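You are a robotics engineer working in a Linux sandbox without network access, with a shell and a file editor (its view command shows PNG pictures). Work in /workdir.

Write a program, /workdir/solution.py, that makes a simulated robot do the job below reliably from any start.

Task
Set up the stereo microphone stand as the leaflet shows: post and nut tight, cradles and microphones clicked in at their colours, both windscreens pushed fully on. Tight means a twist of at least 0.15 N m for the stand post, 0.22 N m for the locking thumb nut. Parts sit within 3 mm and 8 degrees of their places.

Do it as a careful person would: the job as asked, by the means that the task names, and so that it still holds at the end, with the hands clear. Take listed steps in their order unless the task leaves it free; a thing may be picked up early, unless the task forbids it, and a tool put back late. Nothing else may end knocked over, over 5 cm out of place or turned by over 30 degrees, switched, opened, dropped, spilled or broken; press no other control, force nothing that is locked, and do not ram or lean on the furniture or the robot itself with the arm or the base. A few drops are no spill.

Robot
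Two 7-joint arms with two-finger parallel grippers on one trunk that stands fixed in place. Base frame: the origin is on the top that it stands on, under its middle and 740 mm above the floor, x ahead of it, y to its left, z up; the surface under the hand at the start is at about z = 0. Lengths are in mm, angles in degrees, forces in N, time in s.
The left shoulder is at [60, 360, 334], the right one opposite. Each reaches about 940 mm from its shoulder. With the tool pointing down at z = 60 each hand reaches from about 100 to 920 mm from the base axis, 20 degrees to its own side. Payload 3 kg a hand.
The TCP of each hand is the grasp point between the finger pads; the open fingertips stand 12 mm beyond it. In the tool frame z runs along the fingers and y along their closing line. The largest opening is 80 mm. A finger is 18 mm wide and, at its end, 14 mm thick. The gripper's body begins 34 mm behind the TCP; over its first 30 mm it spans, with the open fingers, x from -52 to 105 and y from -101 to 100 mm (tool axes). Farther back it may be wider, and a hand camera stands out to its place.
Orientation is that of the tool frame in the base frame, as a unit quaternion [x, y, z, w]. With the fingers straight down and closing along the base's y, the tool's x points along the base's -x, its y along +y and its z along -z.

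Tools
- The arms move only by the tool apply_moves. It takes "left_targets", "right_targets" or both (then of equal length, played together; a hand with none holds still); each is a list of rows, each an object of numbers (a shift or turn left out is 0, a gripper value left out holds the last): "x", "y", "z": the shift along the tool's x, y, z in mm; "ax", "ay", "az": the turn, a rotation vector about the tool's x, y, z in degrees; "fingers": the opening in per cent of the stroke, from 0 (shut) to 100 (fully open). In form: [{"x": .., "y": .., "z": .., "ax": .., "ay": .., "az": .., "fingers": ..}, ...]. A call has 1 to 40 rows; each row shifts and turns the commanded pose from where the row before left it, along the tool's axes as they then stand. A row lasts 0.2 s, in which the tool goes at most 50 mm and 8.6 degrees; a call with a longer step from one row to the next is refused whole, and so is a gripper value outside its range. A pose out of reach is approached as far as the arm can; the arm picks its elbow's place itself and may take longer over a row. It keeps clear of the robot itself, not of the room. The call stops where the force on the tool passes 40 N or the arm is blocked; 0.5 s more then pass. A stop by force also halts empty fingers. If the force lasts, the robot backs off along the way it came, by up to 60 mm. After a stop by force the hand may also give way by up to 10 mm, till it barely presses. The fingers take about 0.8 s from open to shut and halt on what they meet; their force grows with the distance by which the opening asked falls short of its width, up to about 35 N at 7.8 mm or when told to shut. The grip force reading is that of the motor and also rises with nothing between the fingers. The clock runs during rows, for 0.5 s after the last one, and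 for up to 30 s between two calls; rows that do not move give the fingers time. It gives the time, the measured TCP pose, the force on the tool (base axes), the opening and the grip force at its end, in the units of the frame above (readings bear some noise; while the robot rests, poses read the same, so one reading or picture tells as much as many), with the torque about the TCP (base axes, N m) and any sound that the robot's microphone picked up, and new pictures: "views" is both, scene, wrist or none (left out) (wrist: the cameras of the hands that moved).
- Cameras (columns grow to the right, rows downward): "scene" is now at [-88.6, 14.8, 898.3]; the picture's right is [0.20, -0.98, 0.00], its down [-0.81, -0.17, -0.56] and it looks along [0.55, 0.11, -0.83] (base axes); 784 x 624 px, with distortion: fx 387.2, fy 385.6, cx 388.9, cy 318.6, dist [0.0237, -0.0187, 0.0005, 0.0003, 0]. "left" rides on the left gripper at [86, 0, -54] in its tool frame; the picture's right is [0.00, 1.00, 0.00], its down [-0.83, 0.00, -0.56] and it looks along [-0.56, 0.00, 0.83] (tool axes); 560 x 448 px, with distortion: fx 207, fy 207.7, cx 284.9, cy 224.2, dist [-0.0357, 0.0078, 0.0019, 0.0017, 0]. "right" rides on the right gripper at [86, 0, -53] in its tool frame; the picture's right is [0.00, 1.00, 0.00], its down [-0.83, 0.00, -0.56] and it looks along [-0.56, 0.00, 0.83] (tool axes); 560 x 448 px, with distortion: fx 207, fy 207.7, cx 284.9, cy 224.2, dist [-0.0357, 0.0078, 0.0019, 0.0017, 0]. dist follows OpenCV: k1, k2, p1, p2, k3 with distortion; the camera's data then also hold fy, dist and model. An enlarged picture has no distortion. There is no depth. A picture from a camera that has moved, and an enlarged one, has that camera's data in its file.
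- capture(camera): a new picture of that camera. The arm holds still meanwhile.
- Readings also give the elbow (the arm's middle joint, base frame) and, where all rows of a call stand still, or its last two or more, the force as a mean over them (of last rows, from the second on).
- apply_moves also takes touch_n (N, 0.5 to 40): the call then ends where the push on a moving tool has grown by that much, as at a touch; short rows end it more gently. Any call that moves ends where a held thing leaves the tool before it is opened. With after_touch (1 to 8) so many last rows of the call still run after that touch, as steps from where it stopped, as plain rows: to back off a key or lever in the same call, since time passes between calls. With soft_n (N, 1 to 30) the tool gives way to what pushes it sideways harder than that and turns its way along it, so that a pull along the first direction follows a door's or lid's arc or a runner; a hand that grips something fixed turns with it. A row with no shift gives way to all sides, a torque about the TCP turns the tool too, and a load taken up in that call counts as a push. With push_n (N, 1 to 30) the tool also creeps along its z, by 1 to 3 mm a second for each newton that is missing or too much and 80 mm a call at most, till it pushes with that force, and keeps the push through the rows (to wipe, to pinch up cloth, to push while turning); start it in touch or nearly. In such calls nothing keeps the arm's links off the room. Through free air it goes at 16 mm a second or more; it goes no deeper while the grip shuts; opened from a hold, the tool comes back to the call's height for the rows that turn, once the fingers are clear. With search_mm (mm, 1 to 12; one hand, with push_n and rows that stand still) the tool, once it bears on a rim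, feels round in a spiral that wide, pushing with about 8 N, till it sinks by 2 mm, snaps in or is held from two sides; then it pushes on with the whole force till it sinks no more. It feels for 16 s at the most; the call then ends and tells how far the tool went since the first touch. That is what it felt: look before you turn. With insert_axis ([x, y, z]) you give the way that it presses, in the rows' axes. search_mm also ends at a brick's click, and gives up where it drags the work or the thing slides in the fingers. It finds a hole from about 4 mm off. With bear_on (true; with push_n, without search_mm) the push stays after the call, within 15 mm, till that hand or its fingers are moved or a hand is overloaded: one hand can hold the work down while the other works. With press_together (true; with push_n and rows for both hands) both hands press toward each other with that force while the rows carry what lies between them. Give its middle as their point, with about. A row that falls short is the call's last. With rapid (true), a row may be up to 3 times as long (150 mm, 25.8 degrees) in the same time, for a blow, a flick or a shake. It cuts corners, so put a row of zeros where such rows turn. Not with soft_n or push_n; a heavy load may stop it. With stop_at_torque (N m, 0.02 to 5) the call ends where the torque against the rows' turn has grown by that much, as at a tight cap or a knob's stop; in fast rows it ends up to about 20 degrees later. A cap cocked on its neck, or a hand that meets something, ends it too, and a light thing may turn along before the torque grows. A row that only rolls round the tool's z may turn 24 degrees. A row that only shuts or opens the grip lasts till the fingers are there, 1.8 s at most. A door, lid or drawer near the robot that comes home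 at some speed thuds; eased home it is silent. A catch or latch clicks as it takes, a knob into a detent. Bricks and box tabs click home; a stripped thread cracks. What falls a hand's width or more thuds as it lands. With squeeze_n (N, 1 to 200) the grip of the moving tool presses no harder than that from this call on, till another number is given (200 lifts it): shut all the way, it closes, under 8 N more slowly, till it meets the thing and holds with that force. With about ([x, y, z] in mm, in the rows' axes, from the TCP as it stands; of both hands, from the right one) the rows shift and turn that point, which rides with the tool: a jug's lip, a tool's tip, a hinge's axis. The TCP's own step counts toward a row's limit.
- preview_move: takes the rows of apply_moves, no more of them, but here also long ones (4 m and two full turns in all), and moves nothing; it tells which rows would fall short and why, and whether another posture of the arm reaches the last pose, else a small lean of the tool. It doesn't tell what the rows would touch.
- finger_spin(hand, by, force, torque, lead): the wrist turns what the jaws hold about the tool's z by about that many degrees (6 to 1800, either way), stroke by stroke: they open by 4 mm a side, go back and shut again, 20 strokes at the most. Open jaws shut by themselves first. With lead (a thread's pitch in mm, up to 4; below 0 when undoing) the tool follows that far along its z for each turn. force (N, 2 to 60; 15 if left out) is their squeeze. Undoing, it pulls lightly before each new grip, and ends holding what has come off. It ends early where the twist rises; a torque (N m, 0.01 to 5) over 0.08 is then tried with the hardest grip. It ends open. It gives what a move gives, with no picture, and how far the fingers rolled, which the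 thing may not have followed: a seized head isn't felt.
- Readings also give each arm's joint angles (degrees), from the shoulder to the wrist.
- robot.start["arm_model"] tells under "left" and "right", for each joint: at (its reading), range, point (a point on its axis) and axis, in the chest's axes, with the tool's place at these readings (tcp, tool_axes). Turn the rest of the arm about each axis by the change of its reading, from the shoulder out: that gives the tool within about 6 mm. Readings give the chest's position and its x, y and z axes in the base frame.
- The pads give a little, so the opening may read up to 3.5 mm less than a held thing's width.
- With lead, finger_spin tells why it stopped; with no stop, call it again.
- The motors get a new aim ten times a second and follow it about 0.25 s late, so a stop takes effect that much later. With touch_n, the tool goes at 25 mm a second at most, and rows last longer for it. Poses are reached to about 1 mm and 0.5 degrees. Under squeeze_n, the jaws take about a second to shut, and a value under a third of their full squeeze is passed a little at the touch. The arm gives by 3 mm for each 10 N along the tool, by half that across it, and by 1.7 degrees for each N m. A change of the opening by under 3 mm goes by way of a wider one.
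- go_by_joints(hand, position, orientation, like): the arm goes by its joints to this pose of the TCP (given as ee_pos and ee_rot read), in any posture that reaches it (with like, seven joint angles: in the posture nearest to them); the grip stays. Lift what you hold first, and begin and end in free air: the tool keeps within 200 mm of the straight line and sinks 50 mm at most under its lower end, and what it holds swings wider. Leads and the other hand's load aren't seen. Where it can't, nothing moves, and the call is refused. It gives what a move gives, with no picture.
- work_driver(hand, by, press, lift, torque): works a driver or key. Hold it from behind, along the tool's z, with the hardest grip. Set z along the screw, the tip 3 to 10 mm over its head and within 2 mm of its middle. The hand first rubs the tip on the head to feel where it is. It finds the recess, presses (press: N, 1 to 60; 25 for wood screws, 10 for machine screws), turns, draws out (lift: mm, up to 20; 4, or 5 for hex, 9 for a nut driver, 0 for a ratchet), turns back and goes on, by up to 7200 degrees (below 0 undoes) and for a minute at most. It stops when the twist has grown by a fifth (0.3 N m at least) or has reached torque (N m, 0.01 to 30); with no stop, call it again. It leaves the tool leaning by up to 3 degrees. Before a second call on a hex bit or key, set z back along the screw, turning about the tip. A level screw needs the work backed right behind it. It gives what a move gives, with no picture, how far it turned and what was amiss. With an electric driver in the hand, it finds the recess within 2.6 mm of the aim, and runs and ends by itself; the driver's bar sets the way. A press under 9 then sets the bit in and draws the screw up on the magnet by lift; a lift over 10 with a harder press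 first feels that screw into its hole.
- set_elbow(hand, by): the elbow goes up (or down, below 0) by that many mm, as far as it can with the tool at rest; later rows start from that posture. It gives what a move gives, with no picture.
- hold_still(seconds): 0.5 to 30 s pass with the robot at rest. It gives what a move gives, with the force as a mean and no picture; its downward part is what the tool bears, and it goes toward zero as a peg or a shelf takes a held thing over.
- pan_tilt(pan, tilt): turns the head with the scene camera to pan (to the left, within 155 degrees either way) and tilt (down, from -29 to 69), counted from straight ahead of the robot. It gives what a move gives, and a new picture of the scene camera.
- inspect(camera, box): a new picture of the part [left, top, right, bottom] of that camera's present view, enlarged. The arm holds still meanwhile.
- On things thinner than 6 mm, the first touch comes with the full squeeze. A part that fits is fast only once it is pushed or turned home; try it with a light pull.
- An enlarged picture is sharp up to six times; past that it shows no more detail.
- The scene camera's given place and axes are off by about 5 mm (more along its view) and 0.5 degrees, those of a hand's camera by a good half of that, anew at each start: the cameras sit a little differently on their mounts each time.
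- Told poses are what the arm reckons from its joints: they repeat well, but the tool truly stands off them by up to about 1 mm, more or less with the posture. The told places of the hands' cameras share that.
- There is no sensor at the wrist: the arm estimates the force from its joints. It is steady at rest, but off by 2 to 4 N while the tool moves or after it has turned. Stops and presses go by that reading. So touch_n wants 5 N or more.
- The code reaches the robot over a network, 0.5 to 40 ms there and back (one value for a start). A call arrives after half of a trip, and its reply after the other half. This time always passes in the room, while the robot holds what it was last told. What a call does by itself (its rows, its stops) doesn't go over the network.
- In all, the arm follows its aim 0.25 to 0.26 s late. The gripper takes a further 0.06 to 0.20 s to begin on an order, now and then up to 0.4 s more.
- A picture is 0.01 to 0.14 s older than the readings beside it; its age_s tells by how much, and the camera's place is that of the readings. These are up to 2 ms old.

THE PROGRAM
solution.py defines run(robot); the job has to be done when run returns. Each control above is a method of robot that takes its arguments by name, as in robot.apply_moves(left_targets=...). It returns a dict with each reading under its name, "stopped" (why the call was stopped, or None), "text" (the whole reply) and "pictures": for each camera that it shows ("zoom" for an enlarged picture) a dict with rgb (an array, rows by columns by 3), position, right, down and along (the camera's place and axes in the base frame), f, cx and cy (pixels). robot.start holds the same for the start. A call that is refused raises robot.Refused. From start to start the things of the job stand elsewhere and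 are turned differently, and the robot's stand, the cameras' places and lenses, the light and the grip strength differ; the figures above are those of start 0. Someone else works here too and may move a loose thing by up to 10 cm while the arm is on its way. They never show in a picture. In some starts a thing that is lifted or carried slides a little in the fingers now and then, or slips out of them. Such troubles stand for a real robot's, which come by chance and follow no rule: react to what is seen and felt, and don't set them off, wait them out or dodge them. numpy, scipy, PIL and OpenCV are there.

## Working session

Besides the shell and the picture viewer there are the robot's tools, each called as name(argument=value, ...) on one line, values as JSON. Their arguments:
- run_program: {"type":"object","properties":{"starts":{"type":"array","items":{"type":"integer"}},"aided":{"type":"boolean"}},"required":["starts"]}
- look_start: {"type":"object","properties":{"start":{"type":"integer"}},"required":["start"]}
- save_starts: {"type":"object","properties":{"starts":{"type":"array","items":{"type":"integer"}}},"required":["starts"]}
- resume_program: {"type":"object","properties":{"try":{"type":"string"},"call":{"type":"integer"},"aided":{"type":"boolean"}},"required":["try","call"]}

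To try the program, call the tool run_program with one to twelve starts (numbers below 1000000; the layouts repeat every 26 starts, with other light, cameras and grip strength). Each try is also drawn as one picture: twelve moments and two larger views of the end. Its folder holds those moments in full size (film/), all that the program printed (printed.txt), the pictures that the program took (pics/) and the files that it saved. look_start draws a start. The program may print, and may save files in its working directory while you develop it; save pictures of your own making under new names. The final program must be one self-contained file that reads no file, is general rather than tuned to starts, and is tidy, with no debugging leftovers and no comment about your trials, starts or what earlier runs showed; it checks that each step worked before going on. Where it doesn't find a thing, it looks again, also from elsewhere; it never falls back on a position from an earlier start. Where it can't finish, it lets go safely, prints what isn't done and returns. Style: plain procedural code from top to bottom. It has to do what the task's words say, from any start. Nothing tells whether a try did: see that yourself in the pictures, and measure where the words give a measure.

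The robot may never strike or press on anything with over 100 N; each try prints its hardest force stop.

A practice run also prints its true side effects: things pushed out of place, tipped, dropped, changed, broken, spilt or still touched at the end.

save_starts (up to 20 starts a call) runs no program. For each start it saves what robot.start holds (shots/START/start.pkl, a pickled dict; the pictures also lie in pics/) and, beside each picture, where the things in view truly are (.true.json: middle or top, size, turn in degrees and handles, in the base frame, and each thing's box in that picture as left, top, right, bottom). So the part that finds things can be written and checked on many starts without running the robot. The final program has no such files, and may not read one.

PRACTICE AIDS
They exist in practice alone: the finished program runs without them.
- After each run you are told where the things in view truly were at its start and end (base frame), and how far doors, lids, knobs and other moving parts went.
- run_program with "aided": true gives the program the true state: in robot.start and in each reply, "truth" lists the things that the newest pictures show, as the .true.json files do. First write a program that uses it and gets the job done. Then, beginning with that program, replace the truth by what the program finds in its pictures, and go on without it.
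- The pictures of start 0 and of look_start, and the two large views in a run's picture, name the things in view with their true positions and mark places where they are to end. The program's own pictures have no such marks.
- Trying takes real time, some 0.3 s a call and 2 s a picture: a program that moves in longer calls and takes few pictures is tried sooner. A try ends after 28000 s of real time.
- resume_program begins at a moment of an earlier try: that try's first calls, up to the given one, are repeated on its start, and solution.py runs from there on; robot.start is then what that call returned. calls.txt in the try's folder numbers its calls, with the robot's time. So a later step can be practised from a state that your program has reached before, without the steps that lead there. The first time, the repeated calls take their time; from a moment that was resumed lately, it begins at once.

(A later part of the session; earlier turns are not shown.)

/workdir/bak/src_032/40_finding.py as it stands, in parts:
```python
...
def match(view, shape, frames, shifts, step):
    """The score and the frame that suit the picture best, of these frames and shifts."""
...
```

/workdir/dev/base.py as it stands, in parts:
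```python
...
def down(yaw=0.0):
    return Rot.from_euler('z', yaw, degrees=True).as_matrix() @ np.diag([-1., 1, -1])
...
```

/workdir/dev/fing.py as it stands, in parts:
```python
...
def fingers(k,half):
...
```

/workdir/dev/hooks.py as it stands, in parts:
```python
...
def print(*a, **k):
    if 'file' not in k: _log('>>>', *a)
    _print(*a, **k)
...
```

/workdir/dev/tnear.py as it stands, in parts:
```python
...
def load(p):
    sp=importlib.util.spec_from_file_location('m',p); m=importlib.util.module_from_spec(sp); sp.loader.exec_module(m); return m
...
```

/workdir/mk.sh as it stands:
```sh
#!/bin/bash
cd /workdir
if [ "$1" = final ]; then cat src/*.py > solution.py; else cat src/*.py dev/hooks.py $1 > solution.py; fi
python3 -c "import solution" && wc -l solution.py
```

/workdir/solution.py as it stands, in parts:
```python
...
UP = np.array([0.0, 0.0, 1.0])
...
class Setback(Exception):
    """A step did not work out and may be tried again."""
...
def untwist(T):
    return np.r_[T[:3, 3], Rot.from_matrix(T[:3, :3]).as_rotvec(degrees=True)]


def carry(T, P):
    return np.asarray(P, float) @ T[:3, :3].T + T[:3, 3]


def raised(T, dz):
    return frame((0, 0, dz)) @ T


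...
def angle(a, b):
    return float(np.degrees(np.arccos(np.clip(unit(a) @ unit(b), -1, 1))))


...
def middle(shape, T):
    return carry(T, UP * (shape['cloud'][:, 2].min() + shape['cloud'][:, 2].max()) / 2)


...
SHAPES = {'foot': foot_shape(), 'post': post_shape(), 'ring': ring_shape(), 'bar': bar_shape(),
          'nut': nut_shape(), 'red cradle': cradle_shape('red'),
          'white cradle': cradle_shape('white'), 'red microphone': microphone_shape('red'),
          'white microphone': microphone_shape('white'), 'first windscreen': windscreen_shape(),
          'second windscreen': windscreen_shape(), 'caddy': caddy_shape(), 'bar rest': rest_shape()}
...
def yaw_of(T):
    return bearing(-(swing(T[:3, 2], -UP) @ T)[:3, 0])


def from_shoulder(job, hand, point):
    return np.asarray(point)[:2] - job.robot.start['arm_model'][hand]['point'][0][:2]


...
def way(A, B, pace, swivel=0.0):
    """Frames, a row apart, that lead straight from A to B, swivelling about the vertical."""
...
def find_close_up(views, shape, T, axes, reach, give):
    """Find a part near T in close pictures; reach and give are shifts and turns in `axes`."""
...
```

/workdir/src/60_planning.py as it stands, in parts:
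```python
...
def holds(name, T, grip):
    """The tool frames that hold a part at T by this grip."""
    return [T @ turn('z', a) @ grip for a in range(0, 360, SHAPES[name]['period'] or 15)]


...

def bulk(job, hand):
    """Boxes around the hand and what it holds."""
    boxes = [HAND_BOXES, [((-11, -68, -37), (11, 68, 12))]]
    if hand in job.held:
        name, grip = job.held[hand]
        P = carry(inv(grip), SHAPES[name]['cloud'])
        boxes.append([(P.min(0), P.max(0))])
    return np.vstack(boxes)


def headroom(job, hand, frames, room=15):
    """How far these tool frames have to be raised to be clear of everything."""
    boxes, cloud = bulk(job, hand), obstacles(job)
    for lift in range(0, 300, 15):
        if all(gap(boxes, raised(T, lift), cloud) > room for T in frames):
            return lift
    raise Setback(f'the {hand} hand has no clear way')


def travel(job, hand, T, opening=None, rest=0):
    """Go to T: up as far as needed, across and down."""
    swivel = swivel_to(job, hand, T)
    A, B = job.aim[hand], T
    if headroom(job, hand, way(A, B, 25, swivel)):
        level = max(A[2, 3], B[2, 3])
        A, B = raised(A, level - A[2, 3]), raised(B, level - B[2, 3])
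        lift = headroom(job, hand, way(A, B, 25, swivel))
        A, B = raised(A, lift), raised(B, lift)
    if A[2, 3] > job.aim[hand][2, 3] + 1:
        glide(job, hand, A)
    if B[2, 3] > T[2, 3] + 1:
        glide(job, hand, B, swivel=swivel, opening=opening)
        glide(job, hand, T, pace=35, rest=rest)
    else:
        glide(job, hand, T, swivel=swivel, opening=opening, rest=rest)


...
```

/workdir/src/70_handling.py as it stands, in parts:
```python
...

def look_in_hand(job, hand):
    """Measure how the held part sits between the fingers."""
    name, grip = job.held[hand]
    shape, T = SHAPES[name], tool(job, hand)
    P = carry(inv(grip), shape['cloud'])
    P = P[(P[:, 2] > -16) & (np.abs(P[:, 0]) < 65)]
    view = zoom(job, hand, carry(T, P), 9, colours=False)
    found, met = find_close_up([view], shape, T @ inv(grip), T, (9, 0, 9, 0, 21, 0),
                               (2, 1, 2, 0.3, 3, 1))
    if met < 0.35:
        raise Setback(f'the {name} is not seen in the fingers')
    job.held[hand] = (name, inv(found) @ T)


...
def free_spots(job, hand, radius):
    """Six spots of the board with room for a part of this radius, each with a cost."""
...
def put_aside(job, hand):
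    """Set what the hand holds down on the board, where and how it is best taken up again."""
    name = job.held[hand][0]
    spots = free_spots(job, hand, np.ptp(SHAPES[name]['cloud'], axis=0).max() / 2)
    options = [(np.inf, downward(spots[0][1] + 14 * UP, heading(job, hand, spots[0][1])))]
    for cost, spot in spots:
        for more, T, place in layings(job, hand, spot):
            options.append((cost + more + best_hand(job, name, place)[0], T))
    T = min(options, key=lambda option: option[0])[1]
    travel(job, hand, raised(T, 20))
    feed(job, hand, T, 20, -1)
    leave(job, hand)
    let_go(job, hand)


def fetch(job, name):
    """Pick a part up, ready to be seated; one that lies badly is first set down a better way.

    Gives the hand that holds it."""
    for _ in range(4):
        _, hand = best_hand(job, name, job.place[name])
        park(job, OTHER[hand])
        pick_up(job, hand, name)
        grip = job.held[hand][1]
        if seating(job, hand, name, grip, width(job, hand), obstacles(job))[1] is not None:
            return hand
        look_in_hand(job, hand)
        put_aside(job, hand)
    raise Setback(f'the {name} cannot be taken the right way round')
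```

```bash
cd /workdir && cat src/30_fitting.py | head -150; cat > dev/thand.py <<'E'
import sys,pickle,time,importlib.util
import numpy as np
sp=importlib.util.spec_from_file_location('m','solution.py'); m=importlib.util.module_from_spec(sp); sp.loader.exec_module(m)
views,name,T,axes,reach,give=pickle.load(open(sys.argv[1],'rb'))
for v in views: v['screens']=[(m.SHAPES[s] if isinstance(s,str) else s,b) for s,b in v['screens']]
for reach,give in [(reach,give),((9,0,9,6,21,0),give),((9,0,9,0,21,6),give),((9,0,9,3,21,3),give),((9,0,9,6,21,6),give),((9,0,9,6,45,6),give),((9,0,9,0,21,0),(2,1,2,2,3,2)),((9,0,9,3,21,3),(2,1,2,2,3,2))]:
    t=time.time(); F,met=m.find_close_up(views,m.SHAPES[name],T,axes,reach,give)
    print(reach,give,round(met,2),m.untwist(m.inv(axes)@F@m.inv(T)@axes).round(1),F[:3,2].round(2),round(time.time()-t,1))
E
python3 dev/thand.py runs/048_start142/close_0033.pkl
```

```text
# ------------------------------------------------- fitting shapes to pictures

def sample(image, pixels):
    u = pixels.reshape(pixels.shape[0], -1, 2).astype(np.float32)
    out = cv2.remap(image, u, None, cv2.INTER_LINEAR, borderMode=cv2.BORDER_REPLICATE)
    return out.reshape(pixels.shape[:-1] + (-1,))


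def smoothed(view, sigma):
    """The picture blurred, with dark tones stretched."""
    key = ('smooth', sigma)
    if key not in view:
        view[key] = cv2.GaussianBlur(np.sqrt(view['rgb'].astype(np.float32) + 4), (0, 0), sigma)
    return view[key]


def edge_field(view, sigma):
    """Each pixel's edge direction, as a doubled angle of length 0 to 1."""
    key = ('field', sigma)
    if key not in view:
        image = smoothed(view, sigma)
        gx = cv2.Sobel(image, cv2.CV_32F, 1, 0, scale=sigma / 8)
        gy = cv2.Sobel(image, cv2.CV_32F, 0, 1, scale=sigma / 8)
        xx, yy, xy = (gx * gx).sum(2), (gy * gy).sum(2), (gx * gy).sum(2)
        size = xx + yy + 1e-9
        strength = np.sqrt(size) / (np.sqrt(size) + 0.5)
        view[key] = np.dstack([xx - yy, 2 * xy]) * (strength / size)[..., None]
    return view[key]


def pixels_per_mm(view, point):
    return view['f'] / max((point - view['C'][:3, 3]) @ view['C'][:3, 2], 20.0)


def edge_scores(view, shape, T, shifts, step, most=140):
    """How well the picture's edges suit the shape at T, for each shift of it."""
    P, D = edges_seen(view, shape, T, view['C'])
    if len(P) < 12:
        return np.zeros(len(shifts))
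    pick = np.linspace(0, len(P) - 1, min(len(P), most)).astype(int)
    P, D = carry(T, P[pick]), D[pick] @ T[:3, :3].T
    t = unit(project(view, P + 0.1 * D) - project(view, P))
    want = np.c_[t[:, 1] ** 2 - t[:, 0] ** 2, -2 * t[:, 0] * t[:, 1]]
    sigma = max(0.5 * step * pixels_per_mm(view, P.mean(0)), 1.0)
    field = edge_field(view, float(1.4 ** round(np.log(sigma) / np.log(1.4))))
    scores = []
    for i in range(0, len(shifts), 2000):
        pixels = project(view, P + shifts[i:i + 2000, None])
        scores.append(((sample(field, pixels) * want).sum(2) * inside(view, pixels, 0)).mean(1))
    return np.concatenate(scores)


def find_edges(view, shape, T, C, reach):
    """Look across each edge of the shape, within reach mm, for the picture's edge."""
    P, D = edges_seen(view, shape, T, C)
    if len(P) < 6:
        return None
    u = project(view, carry(T, P), C)
    t = unit(project(view, carry(T, P + 0.1 * D), C) - u)
    n = t[:, ::-1] * (1, -1)
    scale = pixels_per_mm(view, carry(T, P).mean(0))
    half = int(np.ceil(2 * max(reach * scale, 2.0)))
    d = np.arange(-half - 2, half + 3) / 2
    across = u[:, None] + d[:, None] * n[:, None]
    image = smoothed(view, 0.9)
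    tone = sum(sample(image, across + k * t[:, None]) for k in (-1.5, 0, 1.5)) / 3
    slope = norm(tone[:, 2:] - tone[:, :-2], axis=2)
    mid, d = slope[:, 1:-1], d[2:-2]
    peak = (mid >= slope[:, :-2]) & (mid >= slope[:, 2:])
    k = (peak * mid / (mid + 0.6) * np.exp(-0.7 * (2 * d / half) ** 2)).argmax(1)
    i = np.arange(len(P))
    a, b, c = slope[i, k], slope[i, k + 1], slope[i, k + 2]
    off = d[k] + np.clip(0.25 * (c - a) / np.maximum(2 * b - a - c, 1e-6), -0.5, 0.5)
    weight = peak[i, k] * b ** 2 / (b ** 2 + 0.15 ** 2)
    return dict(P=P, at=u + off[:, None] * n, n=n, weight=weight, scale=scale)


def adjust(scene, give, reaches):
    """Robust least squares on edges.

    scene(x) lists (view, shape, shape frame, camera frame) for the unknowns x, and
    give is their expected size. Returns x and each entry's share of edges met."""
    give = np.asarray(give, float)
    free = np.flatnonzero(give)
    x = np.zeros(len(give))

    def misses(x, marks):
        return [((project(view, carry(T, m['P']), C) - m['at']) * m['n']).sum(1) / m['scale']
                if m else np.zeros(0) for (view, _, T, C), m in zip(scene(x), marks)]

    for reach in reaches:
        marks = [find_edges(*entry, reach) for entry in scene(x)]
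        if not any(marks):
            return x, np.zeros(len(marks))
        weight = np.concatenate([m['weight'] for m in marks if m])
        pixel = np.concatenate([np.full(len(m['P']), 1 / m['scale']) for m in marks if m])
        miss = np.concatenate(misses(x, marks))
        J = np.stack([(np.concatenate(misses(x + 0.01 * e, marks)) - miss) / 0.01
                      for e in np.eye(len(x))[free]], 1)
        step = np.zeros(len(free))
        for width in (0.8, 0.5, 0.3, 0.3):
            tolerance = np.maximum(width * reach, 0.6 * pixel)
            w = weight / (1 + ((miss + J @ step) / tolerance) ** 2) ** 2 / (0.15 + pixel) ** 2
            step = np.linalg.solve(J.T @ (J * w[:, None]) + np.diag(give[free] ** -2.0),
                                   -J.T @ (w * miss) - x[free] / give[free] ** 2)
        x[free] += step
    met = [(m['weight'] * (np.abs(e) < 0.15 + 0.8 / m['scale'])).mean() if m else 0.0
           for m, e in zip(marks, misses(x, marks))]
    return x, np.array(met)


def refit(views, shape, T, give, reaches, axes=None):
    """Fit T to the views, letting it shift and turn by about `give` in the frame `axes`."""
    axes = frame(middle(shape, T)) if axes is None else axes
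    local = inv(axes) @ T
    x, met = adjust(lambda x: [(v, shape, axes @ twist(x) @ local, v['C']) for v in views],
                    give, reaches)
    return axes @ twist(x) @ local, met.min()


(9, 0, 9, 0, 21, 0) (2, 1, 2, 0.3, 3, 1) 0.64 [ 1.8  1.   1.9  0.2 21.4 -0.9] [-0.91 -0.14 -0.39] 0.2
(9, 0, 9, 6, 21, 0) (2, 1, 2, 0.3, 3, 1) 0.9 [ 3.6  0.2  3.3 -6.  -5.5 -1.7] [-0.99 -0.11  0.07] 0.4
(9, 0, 9, 0, 21, 6) (2, 1, 2, 0.3, 3, 1) 0.5 [-8.6  0.8  9.1  0.   6.7  2.2] [-0.99 -0.1  -0.14] 0.5
(9, 0, 9, 3, 21, 3) (2, 1, 2, 0.3, 3, 1) 0.59 [  2.7   0.9   4.3  -3.1 -15.9   1.5] [-0.96 -0.09  0.25] 0.7
(9, 0, 9, 6, 21, 6) (2, 1, 2, 0.3, 3, 1) 0.9 [ 3.6  0.2  3.3 -6.  -5.5 -1.7] [-0.99 -0.11  0.07] 1.9
(9, 0, 9, 6, 45, 6) (2, 1, 2, 0.3, 3, 1) 0.4 [ 0.   0.1  0.  -0.   0.1  0.5] [-0.99 -0.13 -0.02] 4.5
(9, 0, 9, 0, 21, 0) (2, 1, 2, 2, 3, 2) 0.63 [ 1.4  0.9  2.  -0.3 21.7 -1.1] [-0.91 -0.14 -0.39] 0.1
(9, 0, 9, 3, 21, 3) (2, 1, 2, 2, 3, 2) 0.6 [  2.3   1.    4.4  -2.8 -15.4   1.6] [-0.97 -0.09  0.24] 0.8
```

```bash
cd /workdir && nproc && cat > dev/thand2.py <<'E'
import sys,pickle,time,importlib.util,glob,collections
import numpy as np
from multiprocessing import Pool
sp=importlib.util.spec_from_file_location('m','solution.py'); m=importlib.util.module_from_spec(sp); sp.loader.exec_module(m)
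def one(p):
    try: views,name,T,axes,reach,give=pickle.load(open(p,'rb'))
    except Exception: return None
    if len(views)!=1 or reach[4]!=21: return None
    for v in views: v['screens']=[(m.SHAPES[s] if isinstance(s,str) else s,b) for s,b in v['screens']]
    t=time.process_time()
    fits=[m.find_close_up(views,m.SHAPES[name],T,axes,(9,0,9,s,21,0),give) for s in (0,9)]
    return p,name,[round(f[1],2) for f in fits],[m.untwist(m.inv(axes)@f[0]@m.inv(T)@axes).round(1) for f in fits],time.process_time()-t
if __name__=='__main__':
    ps=sorted(glob.glob('runs/0[34]*/close_*.pkl'))
    print(len(ps))
    with Pool(3) as P: R=[r for r in P.map(one,ps,8) if r]
    print(len(R),'tmax',max(r[4] for r in R))
    by=collections.defaultdict(list)
    for r in R:
        by[r[1].split()[-1]].append(r[2][0])
        if r[2][1]>r[2][0]+0.08: print(r[0][5:],r[1],[float(x) for x in r[2]],*r[3])
    for k,v in by.items(): print(k,len(v),np.percentile(v,[0,10,50]).round(2))
E
OMP_NUM_THREADS=1 OPENBLAS_NUM_THREADS=1 timeout 500 python3 dev/thand2.py
```

```text
2
1505
556 tmax 0.879555744000001
030_start84/close_0124.pkl post [0.6499999761581421, 0.9200000166893005] [ 1.3  0.5 -1.3 -0.   2.2  0.2] [ 2.4 -0.3 -2.8 -9.   3.7  0.8]
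031_start95/close_0318.pkl white microphone [0.6700000166893005, 0.8500000238418579] [ 0.5 -0.3 -0.3  0.  -3.8  0.6] [-0.4 -0.2  2.   6.  -8.5  0.3]
032_start98/close_0540.pkl white microphone [0.5899999737739563, 0.7200000286102295] [ 0.7  1.1  0.1 -0.   1.1 -0.7] [ 0.8  1.4  2.7  6.   0.5 -1.2]
033_start119/close_0214.pkl bar [0.5, 0.6800000071525574] [-0.3  0.1  1.  -0.   0.6  0.3] [ 0.5 -0.1  2.  -3.  -0.4  0.4]
033_start119/close_1002.pkl first windscreen [0.49000000953674316, 0.6100000143051147] [-8.5 -1.1  0.8  0.   1.1 -0.2] [-8.6 -0.8  1.3  9.   6.3 -0.3]
048_start142/close_0033.pkl white microphone [0.6399999856948853, 0.8999999761581421] [ 1.8  1.   1.9  0.2 21.4 -0.9] [ 3.6  0.2  3.3 -6.  -5.5 -1.7]
post 58 [0.54 0.78 0.87]
ring 39 [0.89 0.95 0.97]
bar 37 [0.5  0.69 0.78]
nut 40 [0.48 0.74 0.97]
cradle 98 [0.5  0.77 0.85]
microphone 86 [0.59 0.83 0.9 ]
windscreen 198 [0.49 0.78 0.83]
```

```bash
cd /workdir && python3 - <<'E'
import cv2,numpy as np,glob
fs=['runs/030_start84/fit_0124_close_post.jpg','runs/031_start95/fit_0318_close_white_microphone.jpg','runs/033_start119/fit_0214_close_bar.jpg']
ims=[cv2.imread(f) for f in fs]
ims=[cv2.resize(i,(int(i.shape[1]*400/i.shape[0]),400)) for i in ims if i is not None]
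cv2.imwrite('m2.png',np.hstack(ims))
E
grep -A6 "^\[124 " runs/030_start84/log.txt | cut -c1-200; grep -A6 "^\[318 " runs/031_start95/log.txt | cut -c1-200; grep -A6 "^\[214 " runs/033_start119/log.txt | cut -c1-200; cat src/65_survey.py
```

```text
[124 279s]   close post 1 0.62 [558.6  19.1  80.2] z[0.8  0.6  0.04] xb-135.5 d [-0.6  0.5  0.2 -0.   1.8  0.2] 0.1s
[133 289s]   feed 20 -1 -> -1.0 [596.6  47.6  30. ] z[ 0.07  0.05 -1.  ] xb-142.8 [-0.3, 1.0, -2.3]
[137 293s]   near post 0.68 [551.3  15.5  26.3] z[ 0.81  0.59 -0.01] xb36.8 moved [-5.  -3.3  2.9]
[137 293s]   afresh post [551.3  15.5  26.3] z[ 0.81  0.59 -0.01] xb36.8 [0.62, 0.4, 0.33, 0.31] 3.0s
[137 293s]   plan post right 62.1 [591.8  44.8  25.8] z[-0.01 -0.01 -1.  ] xb-144.1 (43.5, 23.5) 0.0s
[139 298s]   plan post right 67.4 [595.5  46.2  22.5] z[ 0.02  0.02 -1.  ] xb-143.0 (43.5, 23.5) 0.1s
[147 308s]   closed 22.3 [-0.13  0.06  0.43  0.14  0.08 -0.08] [0.2, 0.5, -0.4]
[318 653s]   close white microphone 1 0.67 [423.1  28.3 215.5] z[-0.33 -0.94 -0.07] xb-108.3 d [ 0.5 -0.3 -0.3  0.  -3.8  0.6] 0.2s
[328 664s]   ! apply_moves ['heard: snap']
[329 665s]   feed 15 0.5 -> 3.9 [459.   47.3 183.5] z[-0.02 -0.06 -1.  ] xb-108.0 [-1.9, 3.0, 6.1]
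[330 666s]   ! apply_moves ['heard: pop']
[337 673s]   ! apply_moves ['heard: snap']
[338 674s]   feed 15 0.5 -> 3.9 [459.3  48.  183.5] z[-0.02 -0.06 -1.  ] xb-108.0 [-3.2, -1.4, 5.1]
[339 676s]   ! apply_moves ['heard: pop']
[214 506s]   close bar 1 0.50 [418.2  75.2 176.8] z[-0.01  0.01  1.  ] xb-30.4 d [-0.3  0.1  1.  -0.   0.6  0.3] 0.2s
[226 518s]   feed 17 -0.8 -> 0.2 [433.4  99.4 153.7] z[-0.01  0.01 -1.  ] xb-29.7 [-2.4, 0.0, 0.9]
[232 524s]   close bar 2 0.67 [432.9  98.9 138.4] z[-0.  0.  1.] xb-30.3 d [-0.2 -0.5 -0.9 -0.  -0.  -0.3] 0.5s
[232 524s]   CONFIRM bar [ 0.01 -0.67 -0.64]
[232 524s] >>> The bar is on.
[232 524s] ===== nut real 1499
[237 530s]   TRUE bar[433,99,148]/-30/0
# ----------------------------------------------------- looking over the bench

def nearest_hand(job, name):
    point = job.place[name][:3, 3]
    return min(fitters(name), key=lambda hand: norm(from_shoulder(job, hand, point)))


def taken(job, name, T):
    """Whether another part is known to be where this one seems to be."""
    core = middle(SHAPES[name], T)
    P = core + 0.6 * (carry(T, SHAPES[name]['cloud'][::7]) - core)
    for other, where in job.place.items():
        if other != name and other not in HOLDERS:
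            Q = carry(inv(where), P)
            within = [(Q @ s[:, :3].T + s[:, 3] < 0).all(1) for s in SHAPES[other]['solids']]
            if np.any(within, axis=0).mean() > 0.35:
                return True
    return False


def searches(job, views, name, reach):
    """Lists of finds: near where a part was, all over the bench each way up, and on its seat."""
    shape = SHAPES[name]
    if name in job.place:
        view = max(views, key=lambda view: share_in_view(view, shape, job.place[name]))
        yield [find_near(view, shape, job.place[name], reach)]
    spots = carry(job.board, lattice(np.arange(-195, 175, 3), spread(560, 3), 0))
    for other in set(job.place) - set(job.stand) - HOLDERS - {name}:
        spots = spots[KDTree(outline(job, other)[:, :2]).query(spots[:, :2])[0] > 4]
    spots[:, 2] = ground(job, spots)
    if name == 'bar':
        rest = job.place['bar rest'][:3, 3] if 'bar rest' in job.place else spots
        spots[norm(spots - rest, axis=1) < 85, 2] = BOARD_TOP + REST_HEIGHT
    for up in shape['ups']:
        yield [find for view in views for find in find_anywhere(view, shape, up, spots)]
    if name in SEATS and SEATS[name][0] in job.stand:
        yield [find_near(view, shape, seat_of(job, name), 4) for view in views]


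def look_for(job, views, name, reach=8, enough=0.82):
    """The frame of a loose part, or None. Places where it was missed before count for less."""
    best = (-np.inf, None)
    for finds in searches(job, views, name, reach):
        for sure, T in finds:
            doubt = sum(0.25 for p in job.misses[name] if norm(p - middle(SHAPES[name], T)) < 25)
            if sure > SURE and sure - doubt > best[0] + 0.02 and not taken(job, name, T):
                best = (sure - doubt, T)
        if best[0] > enough:
            break
    return best[1]


def head_views(job):
    thirds = [lattice((-190, 190), (y - 190, y + 190), (0, 40)) for y in (280, 0, -280)]
    return [zoom(job, 'scene', carry(job.board, third), 0) for third in thirds]


def hand_views(job):
    """Pictures of the whole board and its surroundings from the hands' cameras."""
    views = []
    for hand in SIDE:
        for x, y in ((0, 440), (-60, 260), (80, 260), (80, 80), (-60, 80)):
            point = carry(job.board, (x, y * SIDE[hand], 0))
            overlook(job, hand, point + 90 * UP)
            views.append(zoom(job, hand, point + circle(190, 0, 12), 0))
        park(job, hand)
    return views


def move_stand(job, move):
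    for name in job.stand:
        job.place[name] = move @ job.place[name]


def unseat(job, name):
    """Count a part as loose again."""
    job.stand.remove(name)
    job.done.discard(name)


def stand_score(job, view, move, shifts):
    """How well the picture suits the bar and all that is on it, after this move of the stand."""
    places = {name: move @ job.place[name] for name in job.stand[3:]}
    view = dict(view, screens=[(SHAPES[name], inv(T)) for name, T in places.items()])
    return sum((0.5 + colour_scores(view, SHAPES[name], T, shifts))
               * edge_scores(view, SHAPES[name], T, shifts, 3)
               for name, T in places.items() if name != 'nut').max()


def follow_stand(job):
    """Notice if the stand has been moved or turned, and move what is known of it along."""
    foot = job.place['foot']
    view = zoom(job, 'scene', carry(foot, circles(12, (190, 0), (190, 130))), 0)
    shifts = lattice(spread(110, 3), spread(110, 3), 0)
    near = norm(shifts, axis=1) < 7
    scores = np.sqrt(colour_scores(view, SHAPES['foot'], foot, shifts)) * sum(
        edge_scores(view, SHAPES[name], job.place[name], shifts, 3)
        for name in job.stand[:5] if name != 'bar')
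    if scores.max() > 1.2 * scores[near].max():
        move_stand(job, frame(shifts[scores.argmax()]))
    if 'bar' in job.stand:
        axis = frame(job.place['bar'][:3, 3])
        moves = [axis @ turn('z', yaw) @ inv(axis) for yaw in range(0, 360, 3)]
        scores = [stand_score(job, view, move, shifts[near]) for move in moves]
        if max(scores) > 1.3 * scores[0]:
            move_stand(job, moves[np.argmax(scores)])


def find_fallen(job, views):
    """Look on the bench for parts that were missed on the stand and can have come off."""
    for name in job.stand[:0:-1]:
        base = SEATS[name][0]
        captive = (name in job.done and base in ('foot', 'post')
                   or any(SEATS[other][0] == name for other in job.stand[1:]))
        if (job.misses[name] or job.misses[base]) and not captive:
            T = look_for(job, views, name)
            if T is not None and norm((T - job.place[name])[:3, 3]) > 50:
                unseat(job, name)
                job.place[name] = T


def survey(job, wanted):
    """Bring the places of all things up to date, and make sure of the wanted one."""
    for hand in SIDE:
        park(job, hand)
    if job.stand:
        follow_stand(job)
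    views = head_views(job)
    find_fallen(job, views)
    for name in (name for name in SHAPES if name not in job.stand and name not in HOLDERS):
        if name in job.place and 0.5 > max(share_unscreened(view, SHAPES[name], job.place[name])
                                           for view in views):
            continue
        T = look_for(job, views, name, enough=0.8 if name == wanted else 0.68)
        if name == wanted and (T is None or len(job.misses[name]) > 1):
            T = look_for(job, hand_views(job), name)
        job.place.pop(name, None)
        if T is not None:
            job.place[name] = T
    if 'bar' in job.place:
        job.place.setdefault('bar rest', raised(job.place['bar'], -REST_HEIGHT))
    if wanted not in job.place:
        raise Setback(f'the {wanted} is not to be seen')


def find_caddy(job):
    view = zoom(job, 'scene', carry(job.board, lattice((-165, 165), (-400, 400), 0)), 0)
    T = find_slab(view, 'wood', raised(job.board, 5), (156, 385), (130, 100), spread(90, 4))
    view = zoom(job, 'scene', carry(T, SHAPES['caddy']['points']), 20)
    finds = [find_near(view, SHAPES['caddy'], raised(T, -5) @ turn('z', a), 12) for a in (0, 180)]
    job.place['caddy'] = max(finds, key=lambda find: find[0])[1]


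def find_bench(job):
    """Find the board and the caddy, and learn how each camera shows the board's green."""
    for hand in SIDE:
        T = aside(job, hand)
        glide(job, hand, T, swivel=swivel_to(job, hand, T), opening=STROKE)
    job.lens['scene'] = told_view(call(job, 'pan_tilt', pan=0, tilt=56)['pictures']['scene'])
    within_reach = lattice(np.arange(350, 700, 10), spread(400, 10), BOARD_TOP)
    job.tone = {camera: board_tone(lens, within_reach) for camera, lens in job.lens.items()}
    view = dict(job.lens['scene'], C=job.lens['scene']['C'] @ job.fix['scene'])
    view['board tone'] = job.tone['scene']
    job.board = find_slab(view, 'green', frame((550, 0, BOARD_TOP)), (400, 700), (165, 400),
                          spread(12, 1.5))
    find_caddy(job)


def calibrate(job, hand):
    """Learn how a hand's camera sits, from the fingers and from four sides of the foot's stud."""
    foot, fingers = SHAPES['foot'], fingers_shape(STROKE)
    overlook(job, hand, middle(foot, job.place['foot']))
    T = tool(job, hand)
    tips = [zoom(job, hand, carry(T, lattice((-10, 10), (side * 36, side * 64), (-18, 10))), 0)
            for side in (-1, 1)]
    tips = [dict(view, screens=[]) for view in tips]
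    shifts = lattice(spread(7, 0.7), spread(7, 0.7), spread(15, 1.4))
    scores = sum(edge_scores(v, fingers, T, -shifts @ v['C'][:3, :3].T, 0.8, 60) for v in tips)
    rough = frame(shifts[scores.argmax()])
    x, _ = adjust(lambda x: [(v, fingers, T, v['C'] @ rough @ twist(x)) for v in tips],
                  (3, 3, 3, 0.3, 0.3, 0.3), (1, 0.7, 0.5, 0.3, 0.2))
    job.fix[hand] = job.fix[hand] @ rough @ twist(x)
    tips = [dict(view, C=view['C'] @ rough @ twist(x)) for view in tips]

    views = [zoom(job, hand, outline(job, 'foot'), 35)]
    sure, F = find_near(views[0], foot, job.place['foot'], 36)
    if sure < 0.4:
        raise Setback('the foot is not where it was')
    F = job.place['foot'] = frame(np.r_[F[:2, 3], BOARD_TOP])
    stud = carry(F, 33 * UP)
    for roll, pitch, ahead in ((70, 20, (0, 0, 90)), (-30, -12, (20, 25, 110)),
                               (-130, 15, (0, 0, 90))):
        yaw = heading(job, hand, stud) + SIDE[hand] * roll
        X = downward(stud, yaw) @ turn('y', pitch) @ inv(frame(ahead))
        travel(job, hand, raised(X, headroom(job, hand, [X], 20)), rest=2)
        views.append(zoom(job, hand, stud + circles(12, (14, -10), (6, 10)), 9))
    x, met = adjust(lambda x: [(v, fingers, T, v['C'] @ twist(x[:6])) for v in tips]
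                    + [(v, foot, frame(x[6:]) @ F, v['C'] @ twist(x[:6])) for v in views],
                    (1, 1, 1, 0.3, 0.3, 0.3, 3, 3, 3), (2, 1.5, 1, 0.7, 0.5, 0.5))
    if met[:2].max() < 0.5 or np.median(met[2:]) < 0.5:
        raise Setback(f'the {hand} camera could not be calibrated')
    job.fix[hand] = job.fix[hand] @ twist(x[:6])
    return F[:3, 3] + x[6:]


def get_ready(job):
    """Find the bench, and make the three cameras agree on where the foot stands.

    The foot's frame is turned so that both hands will have room at the microphones."""
    find_bench(job)
    survey(job, 'foot')
    seen = {'scene': job.place['foot'][:3, 3]}
    for hand in SIDE:
        seen[hand] = calibrate(job, hand)
        park(job, hand)
    if norm(seen['left'] - seen['right']) > 6:
        raise Setback('the foot was moved')
    foot = np.r_[(seen['left'] + seen['right'])[:2] / 2, BOARD_TOP]
    for hand in SIDE:
        job.offset[hand] = job.offset[hand] + foot - seen[hand]
        job.aim[hand] = frame(foot - seen[hand]) @ job.aim[hand]
    C = job.lens['scene']['C'] @ job.fix['scene']
    job.fix['scene'] = job.fix['scene'] @ swing(*carry(inv(C), [seen['scene'], foot]))
    yaw = np.clip((norm(from_shoulder(job, 'left', foot)) - 720) / 8, -30, 0)
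    job.place, job.stand = {'foot': frame(foot) @ turn('z', yaw)}, ['foot']
    view = zoom(job, 'scene', outline(job, 'foot'), 40)
    job.offset['scene'], _ = adjust(
        lambda x: [(view, SHAPES['foot'], frame(foot), frame(x) @ view['C'])],
        (6, 6, 6), (2, 1.5, 1, 0.7))
    find_bench(job)
```

View /workdir/m2.png

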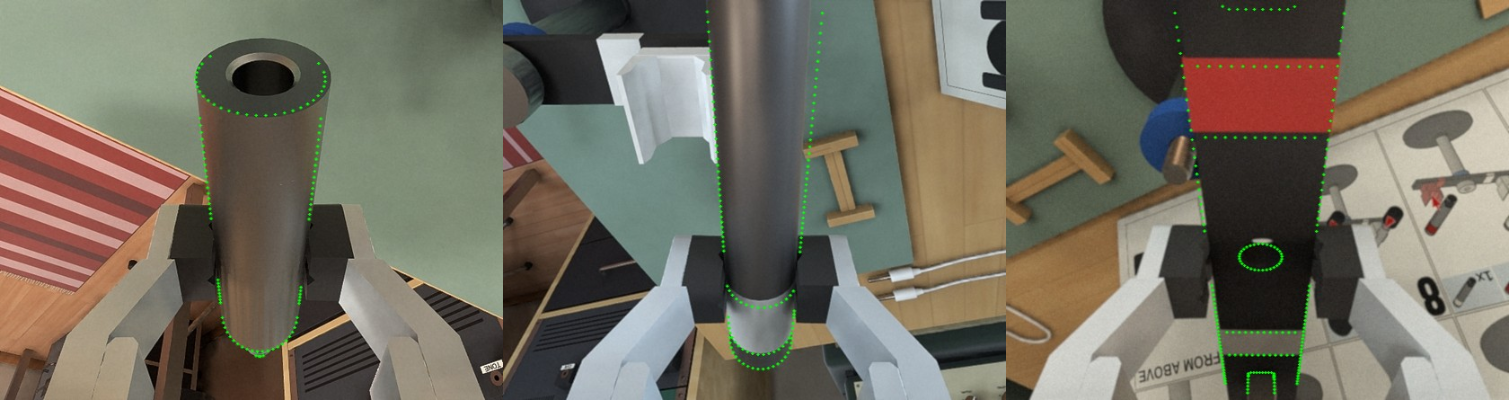

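```bash
cd /workdir && python3 - <<'E'
def sub(p,a,b):
    s=open(p).read(); assert s.count(a)==1,(p,a,s.count(a)); open(p,'w').write(s.replace(a,b))
sub('src/70_handling.py','''def look_in_hand(job, hand):
    """Measure how the held part sits between the fingers."""''','''def look_in_hand(job, hand, sway=0):
    """Measure how the held part sits between the fingers; it may lean `sway` toward either."""''')
sub('src/70_handling.py','(9, 0, 9, 0, 21, 0)','(9, 0, 9, sway, 21, 0)')
sub('src/70_handling.py','''    Gives the hand that holds it."""
    for _ in range(4):''','''    Gives the hand that holds it."""
    clips = job.clips
    for _ in range(4):''')
sub('src/70_handling.py','''        look_in_hand(job, hand)
        put_aside(job, hand)
''','''        look_in_hand(job, hand, sway=9)
        put_aside(job, hand)
        if job.clips < clips:
            raise Setback('a clip was heard to let go')
''')
sub('src/60_planning.py','''    """Boxes around the hand and what it holds."""''','''    """Boxes around the hand and what it holds; a part that is held by its end may swing down."""''')
sub('src/60_planning.py','''        P = carry(inv(grip), SHAPES[name]['cloud'])
        boxes.append''','''        P = carry(inv(grip), SHAPES[name]['cloud'])
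        if norm(middle(SHAPES[name], inv(grip))) > 45:
            P = np.vstack([P, norm(P, axis=1).max() * UP])
        boxes.append''')
E
./mk.sh final; diff bak/solution_046.py solution.py; grep -n "def middle" -A4 solution.py
cat > dev/thand3.py <<'E'
import sys,pickle,time,importlib.util,glob,collections,re
import numpy as np
sp=importlib.util.spec_from_file_location('m','solution.py'); m=importlib.util.module_from_spec(sp); sp.loader.exec_module(m)
d=collections.defaultdict(list)
for run in sorted(glob.glob('runs/0[34]*/log.txt')):
    L=open(run).read().split('\n')
    for i,l in enumerate(L[:-2]):
        k=re.match(r'\[(\d+) .*close (.*) 1 0',l)
        if not k: continue
        try: views,name,T,axes,reach,give=pickle.load(open(run[:-7]+'close_%04d.pkl'%int(k[1]),'rb'))
        except Exception: continue
        if len(views)!=1: continue
        aside='feed 20 -1' in L[i+1]+L[i+2]
        d[name.split()[-1],aside].append(m.norm(m.middle(m.SHAPES[name],m.inv(axes)@T)))
        if aside:
            for v in views: v['screens']=[(m.SHAPES[s] if isinstance(s,str) else s,b) for s,b in v['screens']]
            f=[m.find_close_up(views,m.SHAPES[name],T,axes,(9,0,9,s,21,0),give) for s in (0,9)]
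            a=m.angle(f[0][0][:3,2],f[1][0][:3,2])
            if a>1: print(run[5:-8],k[1],name,'%.2f %.2f %.1f'%(f[0][1],f[1][1],a))
for k,v in sorted(d.items()): print(k,len(v),np.percentile(v,[0,50,90,100]).round(),sum(x>45 for x in v))
E
OMP_NUM_THREADS=1 timeout 400 python3 dev/thand3.py
```

```text
1992 solution.py
357,359c357,360
<     s['grips'] = [(cost, across, G @ frame((0, 0, -3)))
<                   for z in (-52, -47, -40, -34, -29, -14, 0, 14, 29, 34, 40, 47, 52)
<                   for cost, across, G in grips(20, z, (-105, -90, -75, 75, 90, 105), abs(z) / 8)]
---
>     ways = grips(20, 54, (-60, -45, -35), 15) + grips(20, -50, (120, 135, 145), 15)
>     for z in (-52, -47, -40, -34, -29, -14, 0, 14, 29, 34, 40, 47, 52):
>         ways += grips(20, z, (-105, -90, -75, 75, 90, 105), abs(z) / 8)
>     s['grips'] = [(cost, across, G @ frame((0, 0, -3))) for cost, across, G in ways]
1042c1043
<     """Boxes around the hand and what it holds."""
---
>     """Boxes around the hand and what it holds; a part that is held by its end may swing down."""
1046a1048,1049
>         if norm(middle(SHAPES[name], inv(grip))) > 45:
>             P = np.vstack([P, norm(P, axis=1).max() * UP])
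1427,1428c1430,1431
< def look_in_hand(job, hand):
<     """Measure how the held part sits between the fingers."""
---
> def look_in_hand(job, hand, sway=0):
>     """Measure how the held part sits between the fingers; it may lean `sway` toward either."""
1434c1437
<     found, met = find_close_up([view], shape, T @ inv(grip), T, (9, 0, 9, 0, 21, 0),
---
>     found, met = find_close_up([view], shape, T @ inv(grip), T, (9, 0, 9, sway, 21, 0),
1641a1645
>     clips = job.clips
1649c1653
<         look_in_hand(job, hand)
---
>         look_in_hand(job, hand, sway=9)
1650a1655,1656
>         if job.clips < clips:
>             raise Setback('a clip was heard to let go')
183:def middle(shape, T):
184-    return carry(T, UP * (shape['cloud'][:, 2].min() + shape['cloud'][:, 2].max()) / 2)
185-
186-
187-def resting_tilts(shape):
030_start84 124 post 0.65 0.92 1.5
048_start142 33 white microphone 0.64 0.90 27.0
('bar', False) 37 [3. 4. 4. 4.] 0
('cradle', False) 83 [ 4.  9.  9. 10.] 0
('cradle', True) 15 [1. 5. 9. 9.] 0
('microphone', False) 141 [ 2. 27. 45. 54.] 14
('microphone', True) 5 [ 5. 12. 43. 54.] 1
('nut', False) 38 [ 6.  7. 10. 13.] 0
('nut', True) 2 [ 7.  9. 11. 12.] 0
('post', False) 39 [27. 27. 27. 28.] 0
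('post', True) 19 [ 7.  8. 22. 22.] 0
('ring', False) 39 [ 8.  9. 10. 10.] 0
('windscreen', False) 197 [ 3.  5.  6. 14.] 0
('windscreen', True) 1 [5. 5. 5. 5.] 0
```

```bash
cd /workdir && python3 - <<'E'
def sub(p,a,b):
    s=open(p).read(); assert s.count(a)==1,(p,a,s.count(a)); open(p,'w').write(s.replace(a,b))
p='src/60_planning.py'
sub(p,'''def bulk(job, hand):
    """Boxes around the hand and what it holds; a part that is held by its end may swing down."""''','''def bulk(job, hand, drooping):
    """Boxes around the hand and what it holds, if need be with room for that to swing down."""''')
sub(p,'''        if norm(middle(SHAPES[name], inv(grip))) > 45:
''','''        if drooping:
''')
sub(p,'def headroom(job, hand, frames, room=15):','def headroom(job, hand, frames, room=15, drooping=False):')
sub(p,'bulk(job, hand), obstacles','bulk(job, hand, drooping), obstacles')
sub(p,'def travel(job, hand, T, opening=None, rest=0):','def travel(job, hand, T, opening=None, rest=0, drooping=False):')
sub(p,'if headroom(job, hand, way(A, B, 25, swivel)):','if headroom(job, hand, way(A, B, 25, swivel), drooping=drooping):')
sub(p,'lift = headroom(job, hand, way(A, B, 25, swivel))','lift = headroom(job, hand, way(A, B, 25, swivel), drooping=drooping)')
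sub('src/70_handling.py','    travel(job, hand, raised(T, 20))\n','    travel(job, hand, raised(T, 20), drooping=True)\n')
E
./mk.sh final; cat > dev/taside.py <<'E'
import sys,pickle,importlib.util,numpy as np
sp=importlib.util.spec_from_file_location('m','solution.py'); m=importlib.util.module_from_spec(sp); sp.loader.exec_module(m)
st=pickle.load(open('runs/048_start142/job_0015.pkl','rb')); am=st.pop('arm_model')
job=m.SimpleNamespace(robot=m.SimpleNamespace(start={'arm_model':am}),**st)
views,name,T,axes,reach,give=pickle.load(open('runs/048_start142/close_0033.pkl','rb'))
for v in views: v['screens']=[(m.SHAPES[s] if isinstance(s,str) else s,b) for s,b in v['screens']]
F,met=m.find_close_up(views,m.SHAPES[name],T,axes,(9,0,9,9,21,0),give)
job.aim['right']=axes; job.held['right']=(name,m.inv(F)@axes); job.readings['right_gripper_width']=19; job.readings['right_joint angles']=[8,20,27,137,-112,22,-49]
m.glide=lambda job,hand,T,**k: print('glide',T[:3,3].round(),round(m.yaw_of(T)),round(m.angle(T[:3,2],-m.UP)),'wrist dist',round(m.norm(m.carry(T,(0,0,-207))-am['right']['point'][1])))
m.feed=m.leave=m.let_go=lambda *a:0
print([(round(c),s[:2].round().tolist()) for c,s in m.free_spots(job,'right',62)])
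m.put_aside(job,'right')
E
python3 dev/taside.py
```

```text
1992 solution.py
[(93, [654.0, 116.0]), (313, [454.0, -324.0]), (314, [454.0, -244.0]), (315, [454.0, -164.0]), (315, [514.0, -284.0]), (316, [514.0, -204.0])]
glide [457. -45. 316.] -172 34 wrist dist 636
glide [621. 159. 316.] 129 25 wrist dist 925
glide [621. 159.  74.] 129 25 wrist dist 819
```

```bash
cd /workdir && awk 'length>100' solution.py; cp solution.py bak/solution_049.py; rm -rf bak/src_049; cp -r src bak/src_049; ./mk.sh dev/exp_142.py
```

```text
2128 solution.py
```

resume_program(try="047_start142", call=350)

```text
start 142: the program ran to its end; ended at 1156 s after 116 calls; force stops 0; side effects: none; picture: runs/049_start142/film.png
truly, at the start (base frame, mm): microphone stand foot middle [522.0, 35.0, 30.0], turned 90.0 degrees; damping ring middle [525.0, 184.0, 14.0], turned 170.0 degrees; stereo bar middle [450.0, 264.0, 31.0], turned 90.0 degrees; foam windscreen middle [470.0, -252.0, 32.0], turned 91.0 degrees; foam windscreen middle [470.0, -192.0, 32.0], turned 91.0 degrees; stand post middle [448.0, -126.0, 71.0], turned 90.0 degrees; locking thumb nut middle [584.0, 147.0, 17.0], turned -179.0 degrees; microphone cradle middle [559.0, 369.0, 28.0], turned -17.0 degrees; white banded microphone middle [596.0, -188.0, 31.0], turned 90.0 degrees; microphone cradle middle [545.0, 302.0, 28.0], turned 38.0 degrees; red banded microphone middle [591.0, -360.0, 19.0], turned 72.0 degrees; microphone caddy middle [539.0, -185.0, 19.0], turned 90.0 degrees; green patch plug middle [421.0, -421.0, 7.0], turned 71.0 degrees; green patch plug middle [421.0, -469.0, 7.0], turned -71.0 degrees; bar rest middle [450.0, 264.0, 15.0], turned 90.0 degrees; green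 synthesiser lead middle [312.0, -445.0, 3.0]
truly, at the end (base frame, mm): microphone stand foot middle [522.0, 35.0, 30.0], turned 90.0 degrees; damping ring middle [522.0, 36.0, 134.0], turned 176.0 degrees; stereo bar middle [522.0, 35.0, 148.0], turned -25.0 degrees; foam windscreen middle [470.0, -252.0, 32.0], turned 91.0 degrees; foam windscreen middle [470.0, -192.0, 32.0], turned 91.0 degrees; stand post middle [522.0, 35.0, 96.0], turned 101.0 degrees; locking thumb nut middle [522.0, 35.0, 154.0], turned -130.0 degrees; microphone cradle middle [454.0, 67.0, 166.0], turned -25.0 degrees; white banded microphone middle [453.0, 65.0, 180.0], turned 155.0 degrees; microphone cradle middle [590.0, 4.0, 166.0], turned -25.0 degrees; red banded microphone middle [589.0, 2.0, 180.0], turned -25.0 degrees; green patch plug middle [421.0, -421.0, 7.0], turned 71.0 degrees; green patch plug middle [421.0, -469.0, 7.0], turned -71.0 degrees; green synthesiser lead middle [312.0, -445.0, 3.0]; bar rest middle [450.0, 264.0, 15.0], turned 90.0 degrees; microphone caddy middle [539.0, -185.0, 19.0], turned 91.0 degrees
Setback: the right hand has no room to take the white microphone.
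Setback: the right hand has no room to take the white microphone.
The white microphone is on.
```

```bash
cd /workdir; ./mk.sh final; grep -v "near \|windscreen" runs/049_start142/log.txt | cut -c1-190 | tail -42
```

```text
1992 solution.py
[5 708s] bench [550.  32.   9.] z[0. 0. 1.] xb0.0 caddy [ 535.7 -182.4    9. ] z[ 0.01 -0.    1.  ] xb0.4 {'scene': array([117.07, 133.21, 120.56], dtype=float32), 'left': array([126.62, 149
[15 711s] bench [554.  36.   9.] z[0. 0. 1.] xb0.0 caddy [ 537.8 -182.1    9. ] z[ 0.01 -0.    1.  ] xb0.4 {'scene': array([116.95, 133.2 , 120.45], dtype=float32), 'left': array([126.62, 14
[15 711s] ===== white microphone real 31
[19 711s]   afresh white microphone [510.6 -58.8  18.8] z[-0.97  0.24  0.01] xb-13.9 [0.77, 0.16, 0.14, 0.09, 0.0] 20.1s
[21 751s]   plan white microphone right 204.7 [457.3 -46.8  27. ] z[ 0.54  0.1  -0.84] xb6.1 (39.0, 30.0) 29.1s
[24 787s]   plan white microphone right inf None (None, None) 29.0s
[24 787s] >>> Setback: the right hand has no room to take the white microphone.
[27 825s] ===== white microphone real 298
[31 825s]   afresh white microphone [510.6 -58.8  18.8] z[-0.97  0.24  0.01] xb-13.9 [0.77, 0.16, 0.1, 0.08, 0.0] 16.9s
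[33 863s]   plan white microphone right 205.0 [457.4 -46.6  27. ] z[ 0.54  0.1  -0.84] xb6.2 (39.0, 30.0) 29.5s
[36 900s]   plan white microphone right inf None (None, None) 27.2s
[36 900s] >>> Setback: the right hand has no room to take the white microphone.
[40 938s] ===== white microphone real 526
[44 938s]   afresh white microphone [510.6 -58.8  18.8] z[-0.97  0.24  0.01] xb-13.9 [0.79, 0.14, 0.1, 0.08, 0.0] 19.3s
[46 976s]   plan white microphone right 205.0 [457.6 -46.8  27. ] z[ 0.54  0.09 -0.84] xb6.2 (39.0, 30.0) 26.4s
[49 1010s]   plan white microphone right 205.8 [457.7 -46.5  26.8] z[ 0.56  0.09 -0.83] xb6.6 (39.0, 30.0) 27.9s
[53 1044s]   closed 19.3 [ 0.48  0.93 -0.38 -0.17  0.12 -0.  ] [0.4, -2.8, 0.9]
[55 1045s]   close white microphone 1 0.85 [515.8 -39.7  79.9] z[-0.99 -0.11  0.06] xb48.5 d [ 3.6  0.3  2.8 -3.  -5.   0.1] 0.5s
[66 1090s]   feed 20 -1 -> -1.5 [621. 159.  53.] z[ 0.26 -0.33 -0.91] xb-51.3 [1.2, -1.2, 0.2]
[70 1098s]   afresh white microphone [653.9 118.7  16.9] z[-0.62  0.78 -0.01] xb128.6 [0.87, 0.86] 2.6s
[70 1098s]   plan white microphone right 22.4 [632.7 145.3  23.1] z[ 0. -0. -1.] xb128.6 (40, 20) 0.7s
[73 1106s]   plan white microphone right 22.6 [632.1 145.1  23. ] z[ 0. -0. -1.] xb128.6 (40, 20) 0.8s
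[77 1112s]   closed 19.1 [-0.12  0.29  0.17  0.21 -0.35 -0.02] [0.3, -0.3, -0.3]
[83 1120s]   close white cradle 2 0.65 [454.2  67.2 145.8] z[ 0. -0.  1.] xb-25.0 d [ 0.3  2.6 -1.4 -0.  -0.  -0.2] 0.3s
[83 1120s]   move_stand [522.2  37.4   8.8] z[0. 0. 1.] xb-25.6
[84 1120s]   close white microphone 1 0.87 [428.4  75.6 215.4] z[-0.42 -0.91  0.  ] xb30.0 d [-0.4 -0.2  1.3  0.   0.2 -0.1] 0.2s
[91 1128s]   ! apply_moves ['heard: snap']
[91 1128s]   feed 15 0.5 -> 3.3 [439.   35.6 183.6] z[ 0.01  0.01 -1.  ] xb-115.1 [-0.1, 0.8, 10.4]
[92 1130s]   ! apply_moves ['heard: pop']
[97 1134s]   close white cradle 2 0.84 [454.   66.6 146.1] z[-0. -0.  1.] xb-25.1 d [-0.2 -0.6  0.3 -0.  -0.  -0.1] 0.3s
[97 1134s]   close white microphone 2 0.78 [453.5  65.6 178.3] z[-0.43 -0.9   0.01] xb63.3 d [-0.7 -1.6 -3.5 -0.6  0.3 -0.2] 0.5s
[97 1134s]   CONFIRM white microphone [-0.38  0.05  0.44]
[104 1144s]   ! apply_moves ['heard: snap']
[104 1144s]   lean 8.5 [ 0.3   0.52 -0.26] [0.8, 3.0, 8.9]
[110 1149s]   close white cradle 2 0.83 [454.1  67.  145.9] z[-0. -0.  1.] xb-24.9 d [ 0.1  0.3 -0.2 -0.   0.   0.1] 0.3s
[110 1149s]   close white microphone 2 0.84 [454.2  67.2 178.8] z[-0.42 -0.91  0.01] xb61.8 d [ 0.7  1.6  0.5  0.3 -0.2  0.1] 0.5s
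[110 1149s]   CONFIRM white microphone [ 0.36 -0.   -0.99]
[110 1149s] >>> The white microphone is on.
```

```bash
cd /workdir && md5sum solution.py bak/solution_049.py; grep -n "open(\|pickle\|truth\|DEV" solution.py
```

```text
c6d179fe476c612c6dc23ce518c4afb8  solution.py
c6d179fe476c612c6dc23ce518c4afb8  bak/solution_049.py
```

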